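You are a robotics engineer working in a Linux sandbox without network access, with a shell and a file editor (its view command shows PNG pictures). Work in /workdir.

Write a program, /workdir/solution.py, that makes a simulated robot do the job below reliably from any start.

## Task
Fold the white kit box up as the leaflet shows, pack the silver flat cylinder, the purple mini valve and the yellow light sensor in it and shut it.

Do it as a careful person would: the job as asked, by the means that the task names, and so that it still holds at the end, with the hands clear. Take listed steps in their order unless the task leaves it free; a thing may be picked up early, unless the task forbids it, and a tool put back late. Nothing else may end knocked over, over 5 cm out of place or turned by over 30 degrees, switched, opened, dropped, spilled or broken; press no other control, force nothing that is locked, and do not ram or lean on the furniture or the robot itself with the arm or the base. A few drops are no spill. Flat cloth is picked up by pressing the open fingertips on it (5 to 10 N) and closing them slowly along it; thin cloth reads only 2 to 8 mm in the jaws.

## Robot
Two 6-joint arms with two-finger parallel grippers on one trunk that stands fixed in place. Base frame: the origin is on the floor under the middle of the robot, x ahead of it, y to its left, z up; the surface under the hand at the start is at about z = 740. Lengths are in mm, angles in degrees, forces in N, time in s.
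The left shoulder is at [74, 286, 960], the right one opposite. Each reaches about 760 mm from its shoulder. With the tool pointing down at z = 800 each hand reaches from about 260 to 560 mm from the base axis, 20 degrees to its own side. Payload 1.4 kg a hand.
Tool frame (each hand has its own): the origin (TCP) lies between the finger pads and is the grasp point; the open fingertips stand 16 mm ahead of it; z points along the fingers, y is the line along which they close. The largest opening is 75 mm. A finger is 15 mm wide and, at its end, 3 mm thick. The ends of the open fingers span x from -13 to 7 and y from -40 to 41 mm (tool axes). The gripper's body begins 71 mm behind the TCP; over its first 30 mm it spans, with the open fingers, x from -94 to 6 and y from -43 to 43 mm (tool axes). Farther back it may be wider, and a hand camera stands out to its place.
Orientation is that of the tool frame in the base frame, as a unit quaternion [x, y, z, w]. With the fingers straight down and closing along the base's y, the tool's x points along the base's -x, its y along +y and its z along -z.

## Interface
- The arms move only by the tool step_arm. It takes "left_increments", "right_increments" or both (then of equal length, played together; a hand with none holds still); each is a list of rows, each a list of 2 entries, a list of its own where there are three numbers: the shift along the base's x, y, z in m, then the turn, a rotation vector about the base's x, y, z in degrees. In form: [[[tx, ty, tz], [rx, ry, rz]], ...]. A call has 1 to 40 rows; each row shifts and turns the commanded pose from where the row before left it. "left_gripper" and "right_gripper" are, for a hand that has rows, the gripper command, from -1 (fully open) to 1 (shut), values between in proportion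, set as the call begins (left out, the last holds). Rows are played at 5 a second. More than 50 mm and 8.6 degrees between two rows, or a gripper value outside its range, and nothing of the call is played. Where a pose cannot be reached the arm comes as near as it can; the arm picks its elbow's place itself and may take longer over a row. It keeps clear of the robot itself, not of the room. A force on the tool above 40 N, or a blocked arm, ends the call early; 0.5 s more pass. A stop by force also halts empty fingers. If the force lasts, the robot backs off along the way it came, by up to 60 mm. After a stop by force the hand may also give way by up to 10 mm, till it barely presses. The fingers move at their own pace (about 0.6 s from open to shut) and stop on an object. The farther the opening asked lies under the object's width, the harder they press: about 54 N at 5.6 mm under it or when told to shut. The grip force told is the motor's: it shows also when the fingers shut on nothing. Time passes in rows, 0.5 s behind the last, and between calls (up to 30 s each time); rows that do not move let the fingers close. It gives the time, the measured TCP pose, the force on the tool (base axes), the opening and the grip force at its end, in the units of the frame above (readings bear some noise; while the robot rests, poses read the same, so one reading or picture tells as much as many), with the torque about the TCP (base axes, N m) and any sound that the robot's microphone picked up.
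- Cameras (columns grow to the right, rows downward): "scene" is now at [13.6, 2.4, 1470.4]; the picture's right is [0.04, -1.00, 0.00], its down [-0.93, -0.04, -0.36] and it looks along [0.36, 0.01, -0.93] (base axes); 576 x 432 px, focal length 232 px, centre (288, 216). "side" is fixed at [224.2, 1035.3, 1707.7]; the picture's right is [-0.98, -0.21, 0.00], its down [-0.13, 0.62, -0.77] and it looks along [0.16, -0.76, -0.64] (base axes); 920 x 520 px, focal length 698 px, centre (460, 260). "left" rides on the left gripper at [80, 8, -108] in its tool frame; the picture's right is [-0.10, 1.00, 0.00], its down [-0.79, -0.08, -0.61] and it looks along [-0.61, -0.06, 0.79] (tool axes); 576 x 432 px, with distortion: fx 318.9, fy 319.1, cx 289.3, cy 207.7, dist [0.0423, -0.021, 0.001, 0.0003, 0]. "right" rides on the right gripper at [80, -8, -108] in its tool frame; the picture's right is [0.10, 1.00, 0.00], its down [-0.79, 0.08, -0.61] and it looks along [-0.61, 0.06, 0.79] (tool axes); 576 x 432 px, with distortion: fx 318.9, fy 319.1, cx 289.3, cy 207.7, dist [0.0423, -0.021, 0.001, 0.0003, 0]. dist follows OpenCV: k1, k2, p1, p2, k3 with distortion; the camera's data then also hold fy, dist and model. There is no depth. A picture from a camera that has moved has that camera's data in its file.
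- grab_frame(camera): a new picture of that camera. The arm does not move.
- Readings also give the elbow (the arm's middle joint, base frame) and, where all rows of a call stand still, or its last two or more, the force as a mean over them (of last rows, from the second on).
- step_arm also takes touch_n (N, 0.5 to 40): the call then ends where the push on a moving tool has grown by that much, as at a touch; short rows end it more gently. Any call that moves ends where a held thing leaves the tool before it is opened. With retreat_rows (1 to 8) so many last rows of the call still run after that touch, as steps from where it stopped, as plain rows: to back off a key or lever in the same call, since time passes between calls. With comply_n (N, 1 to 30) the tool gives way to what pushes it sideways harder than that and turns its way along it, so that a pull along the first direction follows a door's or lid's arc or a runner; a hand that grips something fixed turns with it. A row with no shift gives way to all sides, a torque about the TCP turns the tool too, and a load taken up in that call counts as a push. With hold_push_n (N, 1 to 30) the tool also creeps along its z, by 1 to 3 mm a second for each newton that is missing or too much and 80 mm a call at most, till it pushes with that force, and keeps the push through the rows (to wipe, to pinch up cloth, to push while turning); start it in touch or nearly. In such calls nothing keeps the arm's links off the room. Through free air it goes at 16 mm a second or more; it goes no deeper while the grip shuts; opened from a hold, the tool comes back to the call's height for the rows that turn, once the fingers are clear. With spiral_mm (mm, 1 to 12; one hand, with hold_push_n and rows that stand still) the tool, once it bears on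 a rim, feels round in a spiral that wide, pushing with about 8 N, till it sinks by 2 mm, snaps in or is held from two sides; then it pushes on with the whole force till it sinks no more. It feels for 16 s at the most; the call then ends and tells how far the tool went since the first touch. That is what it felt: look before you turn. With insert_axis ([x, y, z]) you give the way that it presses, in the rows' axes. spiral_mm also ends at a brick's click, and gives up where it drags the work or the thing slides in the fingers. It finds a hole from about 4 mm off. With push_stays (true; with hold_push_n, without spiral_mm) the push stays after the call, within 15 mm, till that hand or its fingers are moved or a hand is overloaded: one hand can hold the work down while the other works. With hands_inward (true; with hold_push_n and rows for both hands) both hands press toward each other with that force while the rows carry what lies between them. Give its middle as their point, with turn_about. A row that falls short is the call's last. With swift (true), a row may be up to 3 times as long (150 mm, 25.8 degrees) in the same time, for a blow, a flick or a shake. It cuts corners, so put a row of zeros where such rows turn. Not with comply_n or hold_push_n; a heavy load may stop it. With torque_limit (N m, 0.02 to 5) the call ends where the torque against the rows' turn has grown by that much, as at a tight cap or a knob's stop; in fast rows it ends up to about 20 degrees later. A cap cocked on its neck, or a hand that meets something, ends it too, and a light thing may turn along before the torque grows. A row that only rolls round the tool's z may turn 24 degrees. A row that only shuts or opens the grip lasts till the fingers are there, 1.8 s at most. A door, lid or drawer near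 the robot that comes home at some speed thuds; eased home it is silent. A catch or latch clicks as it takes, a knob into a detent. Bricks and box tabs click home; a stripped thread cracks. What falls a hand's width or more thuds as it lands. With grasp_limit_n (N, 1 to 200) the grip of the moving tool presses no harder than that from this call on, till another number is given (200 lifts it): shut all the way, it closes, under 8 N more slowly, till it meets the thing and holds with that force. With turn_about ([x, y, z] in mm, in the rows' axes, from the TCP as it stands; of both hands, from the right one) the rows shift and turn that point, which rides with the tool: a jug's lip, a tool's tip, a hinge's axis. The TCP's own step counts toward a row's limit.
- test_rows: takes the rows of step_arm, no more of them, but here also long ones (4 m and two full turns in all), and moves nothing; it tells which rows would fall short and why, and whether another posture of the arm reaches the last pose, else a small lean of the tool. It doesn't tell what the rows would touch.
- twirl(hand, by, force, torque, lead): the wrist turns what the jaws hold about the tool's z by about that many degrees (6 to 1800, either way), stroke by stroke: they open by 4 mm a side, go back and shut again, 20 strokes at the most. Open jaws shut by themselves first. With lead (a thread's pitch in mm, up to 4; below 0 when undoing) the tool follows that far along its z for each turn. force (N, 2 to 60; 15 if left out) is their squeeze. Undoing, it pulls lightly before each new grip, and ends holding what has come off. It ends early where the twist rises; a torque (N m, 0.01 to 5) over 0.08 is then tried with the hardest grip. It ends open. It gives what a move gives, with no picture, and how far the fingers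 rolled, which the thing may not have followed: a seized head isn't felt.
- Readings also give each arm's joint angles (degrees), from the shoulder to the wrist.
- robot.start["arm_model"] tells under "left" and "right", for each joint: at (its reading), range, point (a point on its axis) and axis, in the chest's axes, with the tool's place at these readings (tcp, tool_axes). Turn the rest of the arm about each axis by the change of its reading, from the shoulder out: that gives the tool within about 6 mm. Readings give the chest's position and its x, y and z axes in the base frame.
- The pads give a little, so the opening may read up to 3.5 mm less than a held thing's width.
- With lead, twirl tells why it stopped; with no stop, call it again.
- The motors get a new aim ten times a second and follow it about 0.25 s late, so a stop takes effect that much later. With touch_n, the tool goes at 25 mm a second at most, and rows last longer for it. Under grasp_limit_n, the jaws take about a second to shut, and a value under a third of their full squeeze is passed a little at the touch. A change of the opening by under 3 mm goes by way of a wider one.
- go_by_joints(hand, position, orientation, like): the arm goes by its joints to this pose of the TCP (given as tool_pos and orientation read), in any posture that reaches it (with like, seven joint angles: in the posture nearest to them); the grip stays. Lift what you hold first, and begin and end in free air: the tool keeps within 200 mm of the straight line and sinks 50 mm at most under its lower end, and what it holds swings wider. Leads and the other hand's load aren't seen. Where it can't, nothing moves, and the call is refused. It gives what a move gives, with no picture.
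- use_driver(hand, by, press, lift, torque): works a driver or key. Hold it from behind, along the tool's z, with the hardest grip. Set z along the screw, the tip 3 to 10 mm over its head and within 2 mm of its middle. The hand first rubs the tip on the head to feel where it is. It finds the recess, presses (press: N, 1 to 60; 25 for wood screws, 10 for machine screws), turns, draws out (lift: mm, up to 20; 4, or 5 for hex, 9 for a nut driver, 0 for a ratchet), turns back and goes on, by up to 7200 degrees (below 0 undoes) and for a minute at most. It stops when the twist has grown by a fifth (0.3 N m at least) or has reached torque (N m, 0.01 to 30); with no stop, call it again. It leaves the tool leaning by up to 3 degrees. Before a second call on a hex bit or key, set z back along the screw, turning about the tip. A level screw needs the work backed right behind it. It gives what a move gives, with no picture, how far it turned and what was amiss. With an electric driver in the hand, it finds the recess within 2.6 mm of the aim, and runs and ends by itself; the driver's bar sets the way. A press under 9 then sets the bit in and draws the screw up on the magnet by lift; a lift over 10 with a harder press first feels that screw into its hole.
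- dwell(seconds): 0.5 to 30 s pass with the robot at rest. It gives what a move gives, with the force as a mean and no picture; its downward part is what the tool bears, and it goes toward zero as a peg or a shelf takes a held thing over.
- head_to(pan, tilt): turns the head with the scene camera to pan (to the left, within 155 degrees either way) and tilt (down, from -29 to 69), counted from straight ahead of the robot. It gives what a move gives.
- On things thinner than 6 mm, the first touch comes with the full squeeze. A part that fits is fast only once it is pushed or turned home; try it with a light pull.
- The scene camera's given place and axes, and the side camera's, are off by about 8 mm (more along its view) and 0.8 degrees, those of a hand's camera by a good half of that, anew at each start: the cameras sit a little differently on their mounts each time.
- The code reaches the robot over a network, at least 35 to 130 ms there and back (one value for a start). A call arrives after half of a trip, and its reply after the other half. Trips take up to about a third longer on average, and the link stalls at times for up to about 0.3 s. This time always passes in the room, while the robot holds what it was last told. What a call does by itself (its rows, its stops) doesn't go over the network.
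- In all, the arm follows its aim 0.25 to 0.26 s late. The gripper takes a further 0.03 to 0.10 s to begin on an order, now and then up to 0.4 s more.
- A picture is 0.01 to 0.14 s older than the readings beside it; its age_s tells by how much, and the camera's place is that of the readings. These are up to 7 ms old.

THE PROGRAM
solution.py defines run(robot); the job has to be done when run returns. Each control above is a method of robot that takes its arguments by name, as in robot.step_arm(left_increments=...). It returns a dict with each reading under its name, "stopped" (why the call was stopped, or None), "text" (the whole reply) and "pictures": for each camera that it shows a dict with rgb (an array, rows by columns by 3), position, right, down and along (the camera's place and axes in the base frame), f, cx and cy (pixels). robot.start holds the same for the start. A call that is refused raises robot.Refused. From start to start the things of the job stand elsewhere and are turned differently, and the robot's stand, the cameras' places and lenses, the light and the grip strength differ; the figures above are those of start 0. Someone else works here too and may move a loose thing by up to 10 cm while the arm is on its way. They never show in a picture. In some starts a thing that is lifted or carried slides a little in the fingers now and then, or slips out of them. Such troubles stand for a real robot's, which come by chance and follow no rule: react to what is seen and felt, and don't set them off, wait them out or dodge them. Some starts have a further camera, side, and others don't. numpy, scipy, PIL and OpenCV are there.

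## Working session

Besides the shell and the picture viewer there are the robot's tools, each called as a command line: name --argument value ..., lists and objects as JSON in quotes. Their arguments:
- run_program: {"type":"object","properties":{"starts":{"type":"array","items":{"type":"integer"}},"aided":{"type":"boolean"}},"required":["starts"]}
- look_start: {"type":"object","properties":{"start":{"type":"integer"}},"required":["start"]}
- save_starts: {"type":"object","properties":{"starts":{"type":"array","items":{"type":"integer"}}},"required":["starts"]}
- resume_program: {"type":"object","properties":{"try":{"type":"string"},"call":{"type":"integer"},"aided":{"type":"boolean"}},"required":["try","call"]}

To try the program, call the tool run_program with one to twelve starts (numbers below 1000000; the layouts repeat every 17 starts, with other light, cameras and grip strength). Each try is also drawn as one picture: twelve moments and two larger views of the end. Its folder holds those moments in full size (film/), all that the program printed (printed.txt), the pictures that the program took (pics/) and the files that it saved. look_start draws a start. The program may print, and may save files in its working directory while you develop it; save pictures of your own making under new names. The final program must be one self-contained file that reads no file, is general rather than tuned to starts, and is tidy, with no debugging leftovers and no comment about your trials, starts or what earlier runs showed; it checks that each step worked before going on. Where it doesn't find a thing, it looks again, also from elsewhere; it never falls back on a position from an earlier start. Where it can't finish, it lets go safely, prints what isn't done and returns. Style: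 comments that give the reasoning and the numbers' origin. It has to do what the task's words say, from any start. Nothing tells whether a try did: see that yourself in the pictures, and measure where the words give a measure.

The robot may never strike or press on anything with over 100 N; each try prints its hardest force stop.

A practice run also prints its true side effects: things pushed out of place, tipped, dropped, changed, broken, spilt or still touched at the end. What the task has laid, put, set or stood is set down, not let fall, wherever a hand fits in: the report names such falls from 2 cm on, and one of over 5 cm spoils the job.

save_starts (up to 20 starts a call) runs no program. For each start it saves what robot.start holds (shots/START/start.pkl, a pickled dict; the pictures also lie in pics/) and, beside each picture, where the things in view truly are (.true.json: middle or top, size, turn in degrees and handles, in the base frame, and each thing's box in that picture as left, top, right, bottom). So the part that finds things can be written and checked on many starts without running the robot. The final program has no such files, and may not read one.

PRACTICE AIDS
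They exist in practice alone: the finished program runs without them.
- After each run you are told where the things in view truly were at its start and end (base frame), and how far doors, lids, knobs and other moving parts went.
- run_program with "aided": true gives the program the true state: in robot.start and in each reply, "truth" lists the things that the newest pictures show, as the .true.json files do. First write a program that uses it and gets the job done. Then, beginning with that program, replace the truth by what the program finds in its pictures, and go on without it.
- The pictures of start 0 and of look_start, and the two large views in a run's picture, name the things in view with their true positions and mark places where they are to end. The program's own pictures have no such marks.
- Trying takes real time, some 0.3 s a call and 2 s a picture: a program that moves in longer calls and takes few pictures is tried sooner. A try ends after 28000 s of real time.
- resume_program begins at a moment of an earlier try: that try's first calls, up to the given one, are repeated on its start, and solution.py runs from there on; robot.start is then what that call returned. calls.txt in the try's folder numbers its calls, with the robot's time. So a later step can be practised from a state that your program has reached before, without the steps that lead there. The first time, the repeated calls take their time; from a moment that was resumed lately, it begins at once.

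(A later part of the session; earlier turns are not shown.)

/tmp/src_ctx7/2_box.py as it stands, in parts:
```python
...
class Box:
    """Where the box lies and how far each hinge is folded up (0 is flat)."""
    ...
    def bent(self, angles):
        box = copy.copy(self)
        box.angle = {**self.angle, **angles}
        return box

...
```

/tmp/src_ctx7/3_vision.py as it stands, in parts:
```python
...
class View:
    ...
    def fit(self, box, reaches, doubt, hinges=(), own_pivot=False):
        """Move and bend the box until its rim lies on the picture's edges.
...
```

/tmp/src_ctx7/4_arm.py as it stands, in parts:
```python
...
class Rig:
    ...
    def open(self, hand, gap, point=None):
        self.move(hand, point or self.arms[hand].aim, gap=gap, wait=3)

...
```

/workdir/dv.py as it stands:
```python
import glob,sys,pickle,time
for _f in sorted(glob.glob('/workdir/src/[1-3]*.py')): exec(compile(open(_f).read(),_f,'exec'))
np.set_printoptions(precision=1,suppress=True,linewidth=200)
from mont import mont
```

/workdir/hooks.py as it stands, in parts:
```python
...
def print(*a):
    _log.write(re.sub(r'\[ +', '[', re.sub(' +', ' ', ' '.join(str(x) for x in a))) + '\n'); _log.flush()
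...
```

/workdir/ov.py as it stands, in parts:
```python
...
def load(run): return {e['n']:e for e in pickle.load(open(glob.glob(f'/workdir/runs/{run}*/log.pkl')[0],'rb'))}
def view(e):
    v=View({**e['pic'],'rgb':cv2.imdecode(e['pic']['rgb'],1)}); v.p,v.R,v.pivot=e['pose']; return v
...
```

```bash
cd /workdir && cat src/1_geometry.py src/2_box.py
```

```text
"""Fold the white kit box from its flat blank, pack three parts in it and shut it.

The arms are soft and read their pose some degrees wrong, so the program first calibrates them on
the blank, whose outline is known. It slides the blank to where both hands reach it well and
follows the leaflet: sides, ears, front wall, inner wall, back wall and lid, wings and flap; then
it packs and shuts. One hand pins the card while the other folds. Card springs back by about half,
so a crease that has to stay is folded well past its place and held there. Each step is checked
with a camera, the jaws or the microphone, and is begun anew if it has not worked.

Units are mm, degrees and N. A pose is a place p and a matrix R whose columns are the axes.
"""
import copy
from contextlib import contextmanager, suppress
from functools import lru_cache
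from itertools import product

import cv2
import numpy as np
from scipy.ndimage import label, map_coordinates, median_filter, minimum_filter1d
from scipy.optimize import least_squares
from scipy.spatial.transform import Rotation

TABLE = 740.0                       # height of the table top
SIDE = {'left': 1, 'right': -1}     # sign of y on each hand's side
OTHER = {'left': 'right', 'right': 'left'}
UP = np.array([0.0, 0.0, 1.0])
ZERO = np.zeros(3)


class Setback(Exception):
    """A move was stopped or something was not seen: the step has to be begun anew."""


class Slip(Setback):
    """A move was stopped because something left the jaws."""


# ---------------------------------------------------------------------------------------------
# Rotations and the arms' kinematics
# ---------------------------------------------------------------------------------------------

def rotation(vector):
    return cv2.Rodrigues(np.radians(np.asarray(vector, float)))[0]


def rotation_vector(R):
    return np.degrees(Rotation.from_matrix(R).as_rotvec())


def rot_x(angle):
    return rotation([angle, 0, 0])


def rot_y(angle):
    return rotation([0, angle, 0])


def rot_z(angle):
    return rotation([0, 0, angle])


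def sin(angle):
    return np.sin(np.radians(angle))


def cos(angle):
    return np.cos(np.radians(angle))


def heading(vector):
    return np.degrees(np.arctan2(vector[1], vector[0]))


def wrap(angle, period=360):
    return (angle + period / 2) % period - period / 2


def length(vector):
    return np.linalg.norm(vector, axis=-1)


DOWN = np.diag([-1.0, 1.0, -1.0])   # fingers straight down, closing along y
TIP = 16.0                          # the fingertips stand this far ahead of the TCP
WRIST = np.array([-44, 0, -166.3])  # where the wrist's last two axes meet, in tool axes


def tool(toward, tilt=0, roll=0):
    """Tool axes with the fingers leaning by tilt toward a heading; the camera trails at roll 0."""
    return rot_z(toward) @ rot_y(-tilt) @ DOWN @ rot_z(roll)


# Links and joint ranges are those of robot.start["arm_model"], without its third joint, which
# never moves. The elbow is kept from its last 20 degrees, where the arm is all but straight.
JOINT_RANGE = np.array([[-148, 173], [-88, 118], [20, 175], [-88, 88], [2, 178], [-118, 118]])


def shoulder(hand):
    return np.array([60.0, 300.0 * SIDE[hand], 960.0])


def forward(hand, q):
    """The TCP's place, its axes and the Jacobian (mm and radians) at joint angles q."""
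    s = SIDE[hand]
    chain = (([0, 0, -s], q[0], [20, 0, 0]), ([0, 1, 0], q[1], [0, 0, 264]),
             ([0, 1, 0], q[2] - 90, [245, 0, 60]), ([0, 1, 0], q[3], [74, 0, 0]),
             ([0, 0, s], q[4] - 90, [0, 0, 0]), ([-s, 0, 0], q[5], [166.3, 0, -44]))
    p, R, axes, pivots = shoulder(hand), np.eye(3), [], []
    for axis, angle, link in chain:
        axes.append(R @ axis)
        pivots.append(p)
        R = R @ rotation(np.array(axis) * angle)
        p = p + R @ link
    jacobian = np.vstack([np.cross(axes, p - np.array(pivots)).T, np.transpose(axes)])
    return p, R @ [[0, 0, 1], [0, 1, 0], [-1, 0, 0]], jacobian


def inverse(hand, p, R):
    """Joint angles for a pose of the TCP, elbow up; None beyond the arm's reach."""
    s, x, z = SIDE[hand], R[:, 0], R[:, 2]
    wrist = p + R @ WRIST - shoulder(hand)
    out = rot_z(heading(wrist))[:, 0]
    pitch = np.degrees(np.arctan2(-z[2], z @ out))
    yaw = np.degrees(np.arcsin(np.clip(z @ np.cross(UP, out), -1, 1)))
    r, h = wrist @ out - 20 - 74 * cos(pitch), wrist[2] + 74 * sin(pitch)
    upper, fore, span = 264.0, np.hypot(245, 60), np.hypot(r, h)
    if not upper - fore < span < upper + fore:
        return None
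    elbow = np.degrees(np.arccos((upper**2 + fore**2 - span**2) / (2 * upper * fore)))
    rise = heading([r, h]) + np.degrees(np.arccos((upper**2 + span**2 - fore**2)
                                                  / (2 * upper * span)))
    slope = rise - 180 + elbow - heading([245, 60])
    unrolled = -(out * sin(pitch) + UP * cos(pitch))
    roll = heading([unrolled @ x, np.cross(unrolled, x) @ z])
    return np.array([-s * heading(wrist), 90 - rise, rise - slope, pitch + slope,
                     90 + s * yaw, -s * roll])


@lru_cache(maxsize=None)
def hand_points(gap):
    """Points 13 mm apart or less on the hand's outside, in tool axes, without the fingers' ends.

    A finger is a triangular plate that is straight on the camera's side and thickens toward its
    root; its measures are from the hand camera's pictures, the body's from the task's text.
    """
    points = []
    for z in np.arange(-8, -70, -12):
        back = np.interp(-z, [1, 22, 39, 49, 54], [-20, -40, -60, -80, -105])
        outer = gap / 2 + np.interp(-z, [0, 20, 38, 54], [8, 15, 22, 30])
        points += [(x, y, z) for x in np.linspace(back, 6.5, int(-back / 13) + 3)
                   for y in (-outer, -gap / 2, gap / 2, outer)]
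    points += [(x, y, z) for x in np.linspace(-94, 6, 9) for y in np.linspace(-43, 43, 8)
               for z in (-71, -86, -101)]
    points += [(-44 + 32 * cos(a), 32 * sin(a), z) for a in range(0, 360, 24)
               for z in range(-113, -200, -13)]
    points += [(x, y, z) for x in (20, 33, 46, 59, 70, 80, 91, 102) for y in (-24, -12, 0, 12, 24)
               for z in ((-98, -110, -120, -130) if x >= 70 else (-120,))]
    return np.array(points, float)


# ---------------------------------------------------------------------------------------------
# The box: flat panels on hinges
# ---------------------------------------------------------------------------------------------
# The box's axes start in the middle of its floor: v runs toward the lid and u across, away from
# the robot. Names with + lie at +u. The outline was measured in hand-camera pictures of the blank.

CARD = 3.0      # the card's thickness; the hinges lie in its middle plane


def make_panels():
    """name: (parent, outline in the flat blank, a point on the hinge, direction away from it)"""
    def both(half):
        return half + [(-u, v) for u, v in half[::-1]]

    panels = {
        'base': (None, both([(91.5, -81.5), (91.5, 81.5)]), (0, 0), (0, 1)),
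        'back': ('base', both([(92, 81.5), (92, 129.7)]), (0, 81.5), (0, 1)),
        'lid': ('back', both([(87.8, 129.7), (87.8, 282.5)]), (0, 129.7), (0, 1)),
        'flap': ('lid', both([(83, 282.5), (71, 323.5)]), (0, 282.5), (0, 1)),
        'front': ('base', both([(92.3, -129.6), (92.3, -81.5)]), (0, -81.5), (0, -1)),
        'top': ('front', both([(88, -136.3), (88, -129.6)]), (0, -129.6), (0, -1)),
        'inner': ('top', both([(28, -182.8), (30, -185.8), (60, -185.8), (62, -182.8),
                               (86, -182.8), (88, -136.3)]), (0, -136.3), (0, -1))}
    side = [(91.5, -78.2), (140, -78.2), (140, 78.2), (91.5, 78.2)]
    front_ear = [(95, -138.7), (128, -138.7), (138, -118.7), (138, -78.2), (95, -78.2)]
    back_ear = [(95, 78.2), (138, 78.2), (138, 113.7), (128, 134.1), (95, 134.1)]
    wing = [(87, 136.2), (96.4, 138.3), (107, 146.7), (118, 161.7), (127.6, 180.4),
            (127.6, 261.4), (87, 277.5)]
    for s in (1, -1):
        for kind, parent, outline, hinge, way in (
                ('side', 'base', side, (91.5 * s, 0), (s, 0)),
                ('front ear', named('side', s), front_ear, (0, -78.2), (0, -1)),
                ('back ear', named('side', s), back_ear, (0, 78.2), (0, 1)),
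                ('wing', 'lid', wing, (87 * s, 0), (s, 0))):
            panels[named(kind, s)] = (parent, [(s * u, v) for u, v in outline][::s], hinge, way)
    return panels


def named(kind, s):
    return kind + ('+' if s > 0 else '-')


PANELS = make_panels()
NAMES = list(PANELS)


def make_rim():
    """Points every 4 mm round each panel and both slots, on both faces of the card.

    Returns their places, their outward directions, their faces (+-1), their panels' numbers and
    the numbers of the panels beyond (-1 where the card is cut).
    """
    loops = [(name, PANELS[name][1]) for name in NAMES]
    loops += [('base', [(u, -73.2), (u + 36, -73.2), (u + 36, -77.7), (u, -77.7)])
              for u in (27, -63)]
    rows = []
    for name, loop in loops:
        loop = np.array(loop, float)
        for a, b in zip(loop, np.roll(loop, -1, 0)):
            size = length(b - a)
            if size < 6:
                continue
            out = np.array([b[1] - a[1], a[0] - b[0]]) / size
            for t in np.linspace(2.5 / size, 1 - 2.5 / size, max(2, int(size / 4))):
                x = a + t * (b - a)
                beyond = [i for i, other in enumerate(NAMES) if other != name and cv2.pointPolygonTest(
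                    np.float32(PANELS[other][1]), tuple(x + 1.2 * out), False) > 0] + [-1]
                rows += [(*x, face * CARD / 2, *out, 0, face, NAMES.index(name), beyond[0])
                         for face in (1, -1)]
    rows = np.array(rows)
    return rows[:, :3], rows[:, 3:6], rows[:, 6], rows[:, 7].astype(int), rows[:, 8].astype(int)


def make_hull(outline):
    """The outward normals and offsets of an outline's convex hull."""
    corners = cv2.convexHull(np.float32(outline))[:, 0]
    sides = np.roll(corners, -1, 0) - corners
    normals = np.c_[sides[:, 1], -sides[:, 0]] / length(sides)[:, None]
    return normals, (normals * corners).sum(1)


RIM_AT, RIM_OUT, RIM_FACE, RIM_PANEL, RIM_BEYOND = make_rim()
HULLS = [make_hull(PANELS[name][1]) for name in NAMES]


class Box:
    """Where the box lies and how far each hinge is folded up (0 is flat)."""

    def __init__(self, x, y, yaw, angle=None):
        self.p, self.R = np.array([x, y, TABLE + CARD / 2]), rot_z(yaw)
        self.angle = dict(angle or dict.fromkeys(NAMES, 0.0))

    @property
    def place(self):
        return np.array([self.p[0], self.p[1], heading(self.R[:, 0])])

    def bent(self, angles):
        box = copy.copy(self)
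        box.angle = {**self.angle, **angles}
        return box

    def moved(self, change, pivot, hinges=()):
        """Shifted by change[:3], turned by change[3:6] about pivot, and bent by the rest."""
        box = self.bent({name: self.angle[name] + a for name, a in zip(hinges, change[6:])})
        turn = rotation(change[3:6])
        box.p, box.R = pivot + turn @ (self.p - pivot) + change[:3], turn @ self.R
        return box

    def frames(self):
        """For each panel, the R and p that take points of the flat blank to the room."""
        frames = {None: (self.R, self.p)}
        for name, (parent, _, (u, v), (du, dv)) in PANELS.items():
            R, p = frames[parent]
            turned = R @ rotation(np.array([dv, -du, 0]) * self.angle[name])
            frames[name] = (turned, p + (R - turned) @ [u, v, 0])
        return tuple(np.array([frames[name][k] for name in NAMES]) for k in (0, 1))

    def spot(self, name, point):
        """Where a point of the flat blank is now, and its panel's axes."""
        R, p = (each[NAMES.index(name)] for each in self.frames())
        return p + R @ point, R

    def rim(self, numbers):
        R, p = (each[RIM_PANEL[numbers]] for each in self.frames())
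        return np.einsum('nij,nj->ni', R, RIM_AT[numbers]) + p

    def outlines(self):
        return [np.c_[PANELS[name][1], np.zeros(len(PANELS[name][1]))] @ R.T + p
                for name, R, p in zip(NAMES, *self.frames())]

    def distance(self, points):
        """About how near the points come to the card."""
        nearest = np.inf
        for R, p, (normals, offsets) in zip(*self.frames(), HULLS):
            local = (points - p) @ R
            beside = np.maximum((local[:, :2] @ normals.T - offsets).max(1), 0)
            nearest = min(nearest, np.hypot(beside, local[:, 2]).min())
        return nearest - CARD / 2

    def at(self, point, R=DOWN, force=ZERO):
        """A way point given in the box's axes, with its height counted from the table."""
        return self.p + self.R @ (point - UP * CARD / 2), self.R @ R, self.R @ force

    def local(self, p):
        return (p - self.p) @ self.R + UP * CARD / 2
```

```bash
cd /workdir && cat src/3_vision.py; cat ov.py; cat hooks.py | head -120; sed -n 296,306p src/7_fold.py
```

```text
# ---------------------------------------------------------------------------------------------
# Pictures
# ---------------------------------------------------------------------------------------------

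# name: (colour class, length, width and height of the part's body, without rod or plug)
PARTS = {'purple mini valve': ('purple', (70, 25, 18)),
         'yellow light sensor': ('yellow', (50, 32, 18)),
         'silver flat cylinder': ('metal', (50, 36, 19))}


def block(xs, ys, zs):
    return np.array(list(product(xs, ys, zs)), float)


class View:
    """One picture with its camera."""

    def __init__(self, picture):
        self.p = np.array(picture['position'], float)
        u, _, vt = np.linalg.svd(np.transpose([picture[k] for k in ('right', 'down', 'along')]))
        self.R = u @ vt
        self.pivot = self.p         # the point about which the camera's axes are uncertain
        self.focal = np.array([picture['f'], picture.get('fy', picture['f'])], float)
        self.centre = np.array([picture['cx'], picture['cy']], float)
        self.distortion = np.array(picture.get('dist', np.zeros(5)), float)
        rgb = cv2.GaussianBlur(np.float32(picture['rgb']), (0, 0), 0.7)
        self.light = rgb.max(2)
        # Blue less some red is high on the card and low on wood and on the card's brown cuts.
        self.white = (rgb[..., 2] - rgb[..., 0] / 2) / (cv2.blur(self.light, (11, 11)) + 20)
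        # The grippers and the robot's plate are broad black patches; a cut edge is a thin one.
        black = np.uint8(self.light < 0.36 * np.percentile(self.light, 95))
        broad = cv2.morphologyEx(black, cv2.MORPH_OPEN, np.ones((9, 9), np.uint8))
        self.hidden = cv2.dilate(broad, np.ones((7, 7), np.uint8)) > 0
        self.colour = self.classify(np.log(rgb + 4))

    @staticmethod
    def classify(log_rgb):
        """Colour classes, from log ratios to the table's wood, which takes out light and cast.

        Against the wood, blue over green reads +0.27 on card and metal, +0.7 on the valve and
        -1.0 on the sensor; the card is 0.24 brighter.
        """
        red, green, blue = np.moveaxis(log_rgb, 2, 0)
        red, blue = red - green, blue - green
        wood = (abs(red - 0.15) < 0.12) & (abs(blue + 0.36) < 0.17) & (green > 4.2)
        if wood.sum() > 500:
            red, green, blue = (each - np.median(each[wood]) for each in (red, green, blue))
        else:
            red, green, blue = red - 0.13, green - 5.1, blue + 0.32
        purple = (blue > 0.48) & (red > -0.08)
        neutral = (blue > 0.13) & ~purple
        return {'wood': (abs(blue + 0.03) < 0.16) & (abs(red) < 0.15) & (green > -0.8),
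                'yellow': blue < -0.45, 'purple': purple,
                'card': neutral & (green > -0.2), 'grey': neutral & (green <= -0.2),
                'black': green < -0.8}

    def project(self, points):
        X = (points - self.p) @ self.R
        depth = np.maximum(X[..., 2], 1e-3)
        x, y = X[..., 0] / depth, X[..., 1] / depth
        r = np.minimum(x * x + y * y, 2.5)
        k1, k2, p1, p2, k3 = self.distortion
        radial = 1 + r * (k1 + r * (k2 + r * k3))
        return self.centre + self.focal * np.stack(
            [x * radial + 2 * p1 * x * y + p2 * (r + 2 * x * x),
             y * radial + p1 * (r + 2 * y * y) + 2 * p2 * x * y], -1)

    def on_table(self, image, xs, ys):
        """The image as it falls on the table top: rows are xs, columns ys."""
        x, y = np.meshgrid(xs, ys, indexing='ij')
        pixels = np.float32(np.clip(self.project(np.dstack([x, y, 0 * x + TABLE])), -9, 9999))
        return cv2.remap(np.float32(image), pixels[..., 0], pixels[..., 1], cv2.INTER_LINEAR)

    def search(self, score, solids, centre, reach, yaws, step, ring, allowed=None):
        """Slide a thing's silhouette over the table. Returns the best (x, y, yaw) and its worth.

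        solids are sets of points whose hulls make up the thing, about its foot's middle. The
        worth is the score inside the silhouette, less that in a ring round it, per area.
        """
        shadows = []
        for yaw in yaws:
            rays = [solid @ rot_z(yaw).T + [*centre, TABLE] - self.p for solid in solids]
            shadows.append([(self.p + ray * (TABLE - self.p[2]) / ray[:, 2:])[:, :2] - centre
                            for ray in rays])
        ring = int(np.ceil(ring / step))
        half = int(max(abs(s).max() for each in shadows for s in each) / step) + ring + 1
        span = int(reach / step)
        line = step * np.arange(-span - half, span + half + 1)
        field = self.on_table(score, centre[0] + line, centre[1] + line)
        x, y = np.meshgrid(centre[0] + line[half:-half], centre[1] + line[half:-half], indexing='ij')
        barred = 0 if allowed is None else 9 * ~allowed(x, y)
        best = (-np.inf, None)
        for yaw, shadow in zip(yaws, shadows):
            mask = np.zeros((2 * half + 1,) * 2, np.float32)
            for points in shadow:
                corners = np.int32(np.round(16 * (points[:, ::-1] / step + half)))
                cv2.fillConvexPoly(mask, cv2.convexHull(corners), 1, shift=4)
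            template = 2 * mask - cv2.dilate(mask, np.ones((2 * ring + 1,) * 2, np.uint8))
            worth = cv2.matchTemplate(field, template, cv2.TM_CCORR) / mask.sum() - barred
            k = np.unravel_index(worth.argmax(), worth.shape)
            if worth[k] > best[0]:
                best = (worth[k], np.array([x[k], y[k], yaw]))
        return best[1], best[0]

    def find_box(self, angles, centre, reach, yaws):
        """The box, bent as given, from its silhouette on the wood; None if it isn't there."""
        solids = [points - UP * TABLE for points in Box(0, 0, 0, angles).outlines()]
        score = 1.0 * (self.colour['card'] | self.colour['grey']) - self.colour['wood']
        place, worth = self.search(score * ~self.hidden, solids, centre, reach, yaws, 4, 16)
        if worth < 0.6:
            return None
        fit = self.fit(Box(*place, angles), (6, 4, 3), [10, 10, 0.01, 0.01, 0.01, 4], own_pivot=True)
        return Box(*fit.box.place, angles)

    def find_plain(self, sizes, centre, reach, allowed, ignore):
        """Fallen on its side or back, the cylinder is only a grey patch with wood all round it."""
        long, wide, high = sizes
        score = (1.0 * (self.colour['card'] | self.colour['grey']) - self.colour['wood']) * ~ignore
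        found = []
        for across, top in ((high, wide), (wide, high)):
            solids = [block((-long / 2, long / 2), (-across / 2, across / 2), (top - 2, top))]
            rough = self.search(score, solids, centre, reach, range(0, 180, 15), 3, 6, allowed)[0]
            found.append(self.search(score, solids, rough[:2], 45, range(0, 180, 5), 1.5, 6))
        place, worth = max(found, key=lambda each: each[1])
        return place if worth > 1.1 else None

    def find_part(self, name, centre, reach, allowed=None, ignore=np.False_, fallen=False):
        """(x, y, yaw) of a part's body within reach of centre; None if it isn't there."""
        colour, (long, wide, high) = PARTS[name]
        c = self.colour

        def filtered(mask, how, width):
            pixels = int(width * self.focal[0] / length(self.p - [*centre, TABLE])) | 1
            kernel = cv2.getStructuringElement(cv2.MORPH_ELLIPSE, (max(pixels, 3),) * 2)
            return cv2.morphologyEx(np.uint8(mask), how, kernel) > 0

        foreign = np.any([c[k] for k in ('wood', 'yellow', 'purple') if k != colour], 0)
        if colour == 'metal':
            # Metal is as grey as card in the shade, but its black grooves lie under 10 mm apart.
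            contrast = cv2.morphologyEx(np.log(self.light + 4), cv2.MORPH_GRADIENT, np.ones((3, 3)))
            own = filtered(contrast > 0.2, cv2.MORPH_CLOSE, 10) & ~foreign
            score = rough_score = 1.3 * own - 0.3 - 0.7 * foreign
            # The cylinder's sides mirror the table, so only its top and its rod are seen.
            solids = [block((-long / 2, long / 2), (-wide / 2, wide / 2), (high - 2, high)),
                      block((long / 2, long / 2 + 18), (-4, 4), (6, 14))]
        else:
            # The valve's black coil and its label count toward its silhouette; the robot doesn't.
            own = c[colour]
            coil = c['black'] & ~filtered(c['black'], cv2.MORPH_OPEN, 36)
            score = 1.0 * (filtered(own, cv2.MORPH_CLOSE, 16) | coil & (colour == 'purple')) - foreign
            rough_score = score / 5 + 0.8 * own
            solids = [block((-long / 2, long / 2), (-wide / 2, wide / 2), (0, high))]
        rough, worth = self.search(rough_score * ~ignore, solids, centre, reach,
                                   range(0, 180 * len(solids), 15), 3, 6, allowed)
        # Stripes alone are worth up to 0.75 on the valve's label or among the box's walls.
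        if worth < (0.28 if colour != 'metal' else 0.8 if reach > 50 else 0.55):
            plain = fallen and colour == 'metal'
            return self.find_plain((long, wide, high), centre, reach, allowed, ignore) if plain else None
        return self.search(score * ~ignore, solids, rough[:2], 18, rough[2] + np.arange(-24, 25, 3), 1, 6)[0]

    def visible_rim(self, box):
        """The rim points at which this camera should see white end: their numbers, their pixels
        and normals that point away from the white."""
        R, p = box.frames()
        points = box.rim(np.arange(len(RIM_AT)))
        rays = (self.p - points) / length(self.p - points)[:, None]
        up = R[RIM_PANEL, :, 2] * RIM_FACE[:, None]
        out = np.einsum('nij,nj->ni', R[RIM_PANEL], RIM_OUT)
        face = (up * rays).sum(1) > 0.12
        cut = (RIM_BEYOND < 0) & ((out * rays).sum(1) > 0.2)
        # A crease shows as an edge only where the panel beyond it is turned away.
        ends = (RIM_BEYOND < 0) | ((R[RIM_BEYOND, :, 2] * rays).sum(1) * RIM_FACE < 0)
        pixels = self.project(points)
        inside = ((pixels > 3) & (pixels < np.array(self.light.shape[::-1]) - 4)).all(1)
        seen = np.nonzero((face & ends | cut) & inside & ((points - self.p) @ self.R[:, 2] > 40))[0]
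        seen = seen[~self.hidden[tuple(np.int32(pixels[seen, ::-1].T + 0.5))]]
        covered, backed = np.zeros((2, len(seen)), bool)
        for i, (normals, offsets) in enumerate(HULLS):
            a, b = (self.p - p[i]) @ R[i], (points[seen] - p[i]) @ R[i]
            share = a[2] / (a[2] - b[:, 2] + 1e-9)
            hit = a[:2] + (b[:, :2] - a[:2]) * share[:, None]
            meets = ((hit @ normals.T - offsets).max(1) < 1) & (RIM_PANEL[seen] != i) & (share > 0)
            covered |= meets & (share < 1)
            backed |= meets & (share > 1) & (RIM_BEYOND[seen] != i)
        # A brown cut stands out against card on either side; a white face against the table.
        seen = seen[~covered & np.where(backed, cut[seen], face[seen])]
        points, pixels, up, out = points[seen], pixels[seen], up[seen], out[seen]
        along = self.project(points + np.cross(up, out)) - pixels
        normal = np.c_[along[:, 1], -along[:, 0]] / (length(along)[:, None] + 1e-9)
        away = self.project(points + np.where(cut[seen, None], -up, out)) - pixels
        return seen, pixels, normal * np.sign((away * normal).sum(1))[:, None]

    def match(self, box, reach):
        """For each visible rim point, the place within reach pixels where the white ends."""
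        numbers, pixels, normals = self.visible_rim(box)
        steps = np.arange(-reach - 1, reach + 1.01, 0.5)
        rays = (pixels[:, None] + steps[None, :, None] * normals[:, None])[..., ::-1].T
        white = map_coordinates(self.white, rays, order=1, cval=np.nan).T
        drop = np.nan_to_num(white[:, :-4] - white[:, 4:])
        drop[map_coordinates(self.hidden, rays, order=0).T[:, 2:-2]] = 0
        steps = steps[2:-2]
        # Among clear edges the nearest is taken rather than the strongest.
        merit = np.minimum(drop, 0.2 + drop / 10) * (1 - 0.3 * (steps / reach)**2)
        k = np.clip(merit.argmax(1), 1, len(steps) - 2)
        a, b, c = (drop[np.arange(len(k)), k + d] for d in (-1, 0, 1))
        offset = steps[k] + 0.5 * np.clip(0.5 * (a - c) / np.minimum(a - 2 * b + c, -1e-6), -1, 1)
        found = b > 0.05
        return numbers[found], (pixels + offset[:, None] * normals)[found], normals[found], numbers

    def fit(self, box, reaches, doubt, hinges=(), own_pivot=False):
        """Move and bend the box until its rim lies on the picture's edges.

        doubt holds the expected errors of the shift, the turn and each hinge.
        """
        pivot = box.p if own_pivot else self.pivot
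        change = np.zeros(6 + len(hinges))
        weight = prior = np.diag(1 / np.square(doubt))
        hits = sought = np.zeros(0, int)
        for reach in reaches:
            numbers, pixels, normals, sought = self.match(box.moved(change, pivot, hinges), reach)
            if len(numbers) < 8:
                break

            def misses(trial):
                shown = self.project(box.moved(trial, pivot, hinges).rim(numbers))
                return ((shown - pixels) * normals).sum(1)

            miss, step = misses(change), np.zeros(len(change))
            slope = np.transpose([(misses(change + d) - miss) * 20 for d in np.eye(len(change)) / 20])
            for _ in range(6):      # least squares, reweighted against false matches
                trust = 0.25 / (max(0.5, reach / 5)**2 + (miss + slope @ step)**2)
                weight = slope.T @ (trust[:, None] * slope) + prior
                step = -np.linalg.solve(weight, slope.T @ (trust * miss) + prior @ change)
            change = change + step
            hits = numbers[abs(miss + slope @ step) < 1.2]
        return Fit(box.moved(change, pivot, hinges), np.linalg.inv(weight), hits, sought)


class Fit:
    """A box fitted to a picture, with the numbers of the rim points sought and found."""

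    def __init__(self, box, covariance, hits, sought):
        self.box, self.covariance, self.hits, self.sought = box, covariance, hits, sought
        self.share = len(hits) / max(len(sought), 1)
        self.support = len(hits) - 0.35 * len(sought)


class Table:
    """What the scene camera shows of the table: its near edge, bare wood and what stands behind."""
    XS, YS = np.arange(120, 1000, 4.0), np.arange(-800, 800, 4.0)

    def __init__(self, view, box):
        wood = view.on_table(view.colour['wood'], self.XS, self.YS) > 0.5
        card = np.zeros(wood.shape, np.uint8)
        for outline in box.outlines():
            corners = (outline[:, 1::-1] - [self.YS[0], self.XS[0]]) / 4
            cv2.fillConvexPoly(card, cv2.convexHull(np.int32(corners + 0.5)), 1)
        # Whatever is smaller than 90 mm one way is a loose part, and the table goes on under it.
        top = cv2.morphologyEx(np.uint8(wood) | card, cv2.MORPH_OPEN, np.ones((3, 3), np.uint8))
        top = cv2.morphologyEx(top, cv2.MORPH_CLOSE, np.ones((15, 15), np.uint8))
        pieces = label(top)[0]
        self.top = pieces == np.bincount(pieces[card > 0]).argmax()
        first = self.top.argmax(0)
        # The table's front face adds 7 mm of wood. Where the robot's plate hides the near edge,
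        # this is the plate's rim, which errs safe.
        self.edge = np.median(self.XS[first[self.top.any(0) & (abs(self.YS) < 420)]]) + 7
        self.top[self.XS < self.edge] = False
        start = np.searchsorted(self.XS, self.edge + 40)
        ends = np.argmin(np.vstack([self.top[start:], np.zeros(len(self.YS), bool)]), 0)
        far = np.where(ends > 10, self.XS[start + ends - 1], 999)
        self.far = minimum_filter1d(median_filter(far, 15), 5)
        self.inland = 4 * cv2.distanceTransform(np.uint8(self.top), cv2.DIST_L2, 5)

    def inside(self, x, y):
        """How far inside the free table top a place lies."""
        return map_coordinates(self.inland, [(np.atleast_1d(x) - self.XS[0]) / 4,
                                             (np.atleast_1d(y) - self.YS[0]) / 4], order=1)

    def clearance(self, points):
        """How near the points come to the leaflet, which leans back 27 degrees, or to the plate.

        The robot's plate reaches to x = 160 between z = 816 and 866; the robot refuses to bring a
        hand nearer to it than about 20 mm.
        """
        x, y, z = points.T
        leaflet = (np.interp(y, self.YS, self.far) + 0.45 * (z - TABLE) - x).min()
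        plate = np.hypot(np.maximum(x - 160, 0), np.maximum(abs(z - 841) - 25, 0))
        return min(leaflet, np.hypot(plate, np.maximum(abs(y) - 435, 0)).min() - 20)


"""ov.py RUN n... : pictures with the fitted (green) and true (red) outlines; env RAW=1 for none, Z=zoom"""
from dv import *
import os
def load(run): return {e['n']:e for e in pickle.load(open(glob.glob(f'/workdir/runs/{run}*/log.pkl')[0],'rb'))}
def view(e):
    v=View({**e['pic'],'rgb':cv2.imdecode(e['pic']['rgb'],1)}); v.p,v.R,v.pivot=e['pose']; return v
def rgb(e): return cv2.imdecode(e['pic']['rgb'],1)[...,::-1].copy()
def true_box(e):
    t=e['truth']; a=dict(e['box'][1]); a.update({k:v for k,v in t.items() if k in NAMES}); return Box(*(t['box'][:3] if 'box' in t else e['box'][0]),a)
def draw(im,v,box,col,z=1):
    n,px,_=v.visible_rim(box)
    for x in px: cv2.circle(im,tuple(np.int32((x+.5)*z)),1,col,-1)
if __name__=='__main__':
    L=load(sys.argv[1]); ims=[]
    for n in map(int,sys.argv[2:]):
        e=L[n]; v=view(e); im=rgb(e); z=float(os.environ.get('Z',1)); im=cv2.resize(im,None,fx=z,fy=z,interpolation=cv2.INTER_CUBIC)
        if 'result' in e and not os.environ.get('RAW'): draw(im,v,Box(*e['result'][0],e['result'][1]),(0,200,0),z)
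        if e['cam']=='scene' and z>1: c=v.project(Box(*e['box'][0]).at([0,60,40])[0])*z; im=cv2.getRectSubPix(im,(576,432),tuple(map(float,c)))
        ims.append(im)
    mont(ims,'v/a.png',min(len(ims),int(os.environ.get('C',3))))


# ============ development hooks ============
import base64, inspect, pickle, traceback, builtins, re
np.set_printoptions(precision=1, suppress=True, linewidth=250)
_log = open('log.txt', 'w')
def print(*a):
    _log.write(re.sub(r'\[ +', '[', re.sub(' +', ' ', ' '.join(str(x) for x in a))) + '\n'); _log.flush()
TRUE = {'back wall': 'back', 'lid': 'lid', 'lid flap': 'flap', 'front wall': 'front', 'wall top': 'top', 'inner wall': 'inner'}
for _k, _s in (('right', '+'), ('left', '-')):
    TRUE.update({_k + ' side': 'side' + _s, _k + ' front ear': 'front ear' + _s, _k + ' back ear': 'back ear' + _s, _k + ' lid wing': 'wing' + _s})
class Spy:
    def __init__(s, robot, n=0): s.r, s.n, s.start, s.Refused, s.truth, s.last = robot, n, robot.start, robot.Refused, {}, None
    def __getattr__(s, name):
        def call(**k):
            r = getattr(s.r, name)(**k); s.n += 1
            if name == 'test_rows': return r
            s.last = r; s.truth = {t['name']: t for t in r.get('truth') or []}; return r
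        return call
PROBE = False; cv2.setNumThreads(1)
TRUST = False
class D: job = spy = None; pics = []; told = {}; depth = 0
def truth():
    m = isinstance(D.job.rig.robot, Mirror); out = {}
    for n, t in D.spy.truth.items():
        if 'now' in t:
            k = TRUE.get(n[14:])
            if k: out[k.translate(str.maketrans('+-', '-+')) if m else k] = round(t['now'])
        elif n == 'white kit box' or n in PARTS:
            x, y, z = t['centre']; yaw = t['yaw']
            if m: y, yaw = -y, wrap(180 - yaw)
            out['box' if n[0] == 'w' else n.split()[-1]] = (round(x), round(y), round(yaw), round(z - 740)) + (('tilt', t['tilt']) if t.get('tilt') else ())
    return out
def news():
    t = truth(); ch = {k: v for k, v in t.items() if k not in D.told or (v != D.told[k] if isinstance(v, tuple) else abs(v - D.told[k]) > 1)}; D.told.update(ch)
    return ' '.join(f"{k.replace(' ', '_')}={str(v).replace(' ', '')}" for k, v in ch.items())
def caller():
    f = inspect.currentframe().f_back.f_back; names = []
    while f:
        if f.f_code.co_name in dir(Job) and f.f_code.co_name not in ('attempt',) and not f.f_code.co_name.startswith('_'): names.append((f.f_code.co_name, f.f_lineno))
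        f = f.f_back
    return '/'.join(n for n, _ in names[::-1][:2]) + (f':{names[-1][1]}' if names else '')
_play = Rig.play
def play(s, plans, *a, **k):
    try: _play(s, plans, *a, **k)
    finally:
        j = D.job; out = []
        for h in plans:
            arm = s.arms[h]; p = arm.tip()[0]; R = j.box.R if j.box else np.eye(3)
            out.append(f"{h[0]}{np.round(j.box.local(p) if j.box else p).astype(int)} e{np.round((p - arm.aim[0]) @ R).astype(int)} F{np.round(arm.load @ R).astype(int)} g{arm.gap:.0f}")
        known = ('stops so far', 'time', 'left_', 'right_', 'chest', 'head pan', 'left joints allow', 'right joints allow')
        extra = [l[:200] for l in D.spy.last['text'].split('\n') if l and not l.startswith(known)] if D.spy.last else []
        if PROBE:
            for h in plans:
                p, R, _ = forward(h, s.arms[h].command); P = hand_points(round(s.arms[h].gap)) @ R.T + p
                d = np.hypot(np.hypot(np.maximum(P[:, 0] - 160, 0), np.maximum(abs(P[:, 2] - 841) - 25, 0)), np.maximum(abs(P[:, 1]) - 435, 0)).min()
                if d < 32:
                    t = D.spy.test_rows(**{(OTHER[h] if isinstance(s.robot, Mirror) else h) + '_increments': [[[-0.004, 0, 0], [0, 0, 0]]] * 9})['text']; out.append(f'PLATE {d:.0f} ' + t[:150].replace('\n', '|'))
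        print(' ', D.spy.n, caller(), *out, news(), *(['NOTE', extra] if extra else []))
Rig.play = play
_picture = Rig.picture
def picture(s, camera):
    v = _picture(s, camera); j = D.job; real = list(D.spy.last['pictures'].values())[0]
    pic = s.robot.picture(real) if isinstance(s.robot, Mirror) else real
    D.pics.append(dict(n=D.spy.n, cam=camera, tag=caller(), pic={**pic, 'rgb': cv2.imencode('.png', np.ascontiguousarray(pic['rgb']))[1]}, pose=(v.p, v.R, v.pivot), truth=truth(), box=j.box and (j.box.place, dict(j.box.angle))))
    return v
Rig.picture = picture
_look = Bench.look
def look(s, camera, *g):
    before = s.box.place
    try:
        if not TRUST or not g: return _look(s, camera, *g)
        D.spy.grab_frame(camera=OTHER.get(camera, camera) if isinstance(s.rig.robot, Mirror) else camera)
        true = {n: truth().get(n, D.told.get(n, g[0].get(n, 0))) for x in g for n in x}
        try: _look(s, camera, true)
        except Setback: pass
        s.box = s.box.bent(true); return s.box.angle
    finally:
        t = truth(); h = sorted({n for x in g for n in x}); D.pics[-1].update(pose=(D.fitview.p, D.fitview.R, D.fitview.pivot), guesses=g, result=(s.box.place, dict(s.box.angle)))
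        print(' ', D.spy.n, 'LOOK', camera, 'd', s.box.place - before, 'err', s.box.place - t['box'][:3] if 'box' in t else '?', *[f'{n}={s.box.angle[n]:.0f}({t.get(n)})' for n in h], D.fit, news())
Bench.look = look
_fit = View.fit
def fit(s, *a, **k):
    f = _fit(s, *a, **k)
    if getattr(D, 'fitview', None) is not s or f.support > D.best: D.fitview, D.best, D.fit = s, f.support, f'{len(f.hits)}/{len(f.sought)}'
    return f
View.fit = fit
_part = View.find_part
def find_part(s, name, *a, **k):
    p = _part(s, name, *a, **k); D.pics[-1].update(pose=(s.p, s.R, s.pivot)); print(' ', D.spy.n, 'PART', name, p, truth().get(name.split()[-1])); return p
View.find_part = find_part
_adjust = Bench.adjust
def adjust(s):
    _adjust(s); z = np.hstack([a.misfit(a.errors, s.lies) for a in s.rig.arms.values()]); print(' ', D.spy.n, 'SIGHT', D.fit, 'chi', round((z**2).sum()), len(z), s.box.place, news())
Bench.adjust = adjust
CLASSES = {c.__name__: c for c in (Job, Rig, Arm, Box, Table, View, Mirror)}
def freeze(x):
    if isinstance(x, Spy): return ('@spy',)
    if isinstance(x, type): return None
    if isinstance(x, Mirror): return ('@mirror',)
    if isinstance(x, View): return ('@', 'View', {k: v for k, v in x.__dict__.items() if k in ('p', 'R', 'focal', 'centre', 'distortion')})
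    if type(x).__name__ in CLASSES: return ('@', type(x).__name__, freeze(x.__dict__))
    if isinstance(x, dict): return {k: freeze(v) for k, v in x.items()}
    if isinstance(x, np.ndarray) and x.size > 50000 and x.dtype == np.float32: return np.uint8(np.clip(x, 0, 255))
    return x
def thaw(x):
    if isinstance(x, tuple) and x and isinstance(x[0], str):
        if x[0] == '@spy': return D.spy
        if x[0] == '@mirror': m = Mirror.__new__(Mirror); m.robot = D.spy; return m
        if x[0] == '@': o = CLASSES[x[1]].__new__(CLASSES[x[1]]); o.__dict__ = thaw(x[2]); return o
    if isinstance(x, dict): return {k: thaw(v) for k, v in x.items()}
    if isinstance(x, np.ndarray) and x.size > 50000 and x.dtype == np.uint8: return np.float32(x)
    return x
import zlib
def run(robot):
    skip = 0
    if RESUME:
        skip, n, state = pickle.loads(zlib.decompress(base64.b64decode(RESUME))); D.spy = Spy(robot, n); D.job = thaw(state); D.job.rig.refused = robot.Refused
    else: D.spy = Spy(robot); D.job = Job(D.spy)
    job = D.job; count = [0]; real = Job.attempt
        if start[2] < 80:
            # The inner finger lays the inner wall level; the outer one comes down outside the front.
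            arm.use([1, 27.5, TIP])
            self.travel('right', face(start, 10, 0, 12, 35), 55, 115)
            rig.move('right', face(start, 10, 0, 10))
            rig.move('right', face(start, 10, 0), face(bent(72, 7), 10, 1), face(bent(90, 19), 8, 2),
                     step=8)
            rig.move('right', face(bent(90, 35), 4, 3.5), face(bent(90, 100), 0, 4.5), step=6)
            # The jaws narrow as they sink, which wipes the inner wall down and back.
            for gap, v, z, push in ((53, -94, 38, 5), (44, -85, 33, 5), (30, -85, 20, 9), (30, -85, 10, 7)):
                arm.use([1, -gap / 2, TIP])
```

```bash
cd /workdir && export OMP_NUM_THREADS=1 && cat > shutlook.py <<'EOF'
from ov import *
import glob,pickle,sys
from multiprocessing import Pool
def cases():
    out=[]
    for f in sorted(glob.glob('runs/0[56]*/log.pkl')):
        try: L=pickle.load(open(f,'rb'))
        except Exception: continue
        for e in L:
            if e['cam']=='scene' and 'shut' in e['tag'] and e.get('box') and 'lid' in e['truth']:
                out.append((f.split('/')[1],e))
    return out
G=[(88,94,88),(88,75,95),(60,40,65),(50,30,60),(40,25,60),(22,21,52),(47,47,66)]
def one(c):
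    run,e=c; v=view(e); box=Box(*e['box'][0],e['box'][1]); res=[]
    for g in G:
        f=v.fit(box.bent(dict(zip(('back','lid','flap'),g))),(5,3,2,2),[6,6,1.5,.3,.3,2,8,8,8],['back','flap','lid'])
        res.append((f.support,len(f.hits),len(f.sought),[round(f.box.angle[k]) for k in ('back','lid','flap')]))
    return run,e['n'],[e['truth'].get(k) for k in ('back','lid','flap')],res
if __name__=='__main__':
    C=cases(); print(len(C))
    with Pool(4) as p: R=p.map(one,C)
    pickle.dump(R,open('/tmp/shutlook.pkl','wb'))
    for run,n,t,res in R:
        b=max(res); print(run,n,t,'best',b[3],f'{b[1]}/{b[2]}','|',' '.join(f'{r[0]:.0f}' for r in res))
EOF
time python3 shutlook.py
```

```text
Traceback (most recent call last):
  File "/workdir/shutlook.py", line 21, in <module>
    C=cases(); print(len(C))
  File "/workdir/shutlook.py", line 10, in cases
    if e['cam']=='scene' and 'shut' in e['tag'] and e.get('box') and 'lid' in e['truth']:
       ~^^^^^^^
TypeError: list indices must be integers or slices, not str

real	0m0.673s
user	0m0.441s
sys	0m0.086s
```

```bash
cd /workdir && export OMP_NUM_THREADS=1 && sed -i "s/            if e\['cam'\]=='scene' and 'shut'/            if isinstance(e,dict) and e['cam']=='scene' and 'shut'/" shutlook.py && time python3 shutlook.py; nproc
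```

```text
0
1
real	0m1.678s
user	0m0.605s
sys	0m0.793s
```

```bash
cd /workdir && ls runs | tail -30; ls runs/067_start69 | head -50; sed -n 120,160p hooks.py; python3 - <<'EOF'
import pickle
L=pickle.load(open('/workdir/runs/067_start69/log.pkl','rb'))
print(type(L),len(L)); 
for e in L[-6:]: print(e['n'],e['cam'],e['tag'],e['truth'])
EOF
```

```text
065_start36
065_start37
065_start42
065_start44
065_start48
065_start50
066_start51
066_start52
066_start53
066_start54
066_start55
066_start56
066_start57
066_start58
066_start59
066_start60
066_start61
066_start62
067_start63
067_start64
067_start65
067_start66
067_start67
067_start68
067_start69
067_start70
067_start71
067_start72
067_start73
067_start74
calls.txt
ck_0.pkl
ck_1.pkl
ck_10.pkl
ck_11.pkl
ck_12.pkl
ck_13.pkl
ck_14.pkl
ck_15.pkl
ck_16.pkl
ck_17.pkl
ck_18.pkl
ck_19.pkl
ck_2.pkl
ck_20.pkl
ck_21.pkl
ck_22.pkl
ck_23.pkl
ck_24.pkl
ck_25.pkl
ck_3.pkl
ck_4.pkl
ck_5.pkl
ck_6.pkl
ck_7.pkl
ck_8.pkl
ck_9.pkl
film
film.png
log.pkl
log.txt
pics
printed.txt
solution.py
    job = D.job; count = [0]; real = Job.attempt
    def attempt(s, step, arguments, tries):
        k = count[0]; count[0] += 1
        if k < skip: return True
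        if k >= STOP_AT: return False
        open(f'ck_{k}.pkl', 'wb').write(zlib.compress(pickle.dumps((k, D.spy.n, freeze(job)))))
        name = step.__name__ + str([a for a in arguments if isinstance(a, (str, int))] or '')
        def logged(*a):
            print('STEP', k, name, 'call', D.spy.n); ok = step(*a); print('DONE' if ok else 'FAILED', k, name); return ok
        return real(s, logged, arguments, tries)
    Job.attempt = attempt
    try: _run(robot, job)
    except Exception: print(traceback.format_exc())
    finally:
        pickle.dump(D.pics, open('log.pkl', 'wb')); print('END', D.spy.n, truth())
<class 'list'> 75
504 scene shut/look_at_lid:2109 {'box': (419, -103, 16, 1), 'cylinder': (373, -125, -73, 12), 'valve': (464, -103, 107, 12), 'sensor': (420, -114, 101, 12)}
512 scene shut/look_at_lid:2115 {'box': (419, -103, 16, 1), 'cylinder': (373, -125, -73, 12), 'valve': (464, -103, 107, 12), 'sensor': (420, -114, 101, 12)}
514 scene shut/look_at_lid:2106 {'box': (419, -103, 16, 1), 'cylinder': (373, -125, -73, 12), 'valve': (464, -103, 107, 12), 'sensor': (420, -114, 101, 12)}
564 scene find_box/scene:1111 {'box': (419, -104, 16, 1), 'cylinder': (373, -126, -74, 12), 'valve': (464, -104, 107, 12), 'sensor': (420, -115, 101, 12)}
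566 scene shut/look_at_lid:2106 {'box': (419, -104, 16, 1), 'cylinder': (373, -126, -74, 12), 'valve': (464, -104, 107, 12), 'sensor': (420, -115, 101, 12)}
574 scene shut/look_at_lid:2115 {'box': (419, -104, 16, 1), 'cylinder': (373, -126, -74, 12), 'valve': (464, -104, 107, 12), 'sensor': (420, -115, 101, 12)}
```

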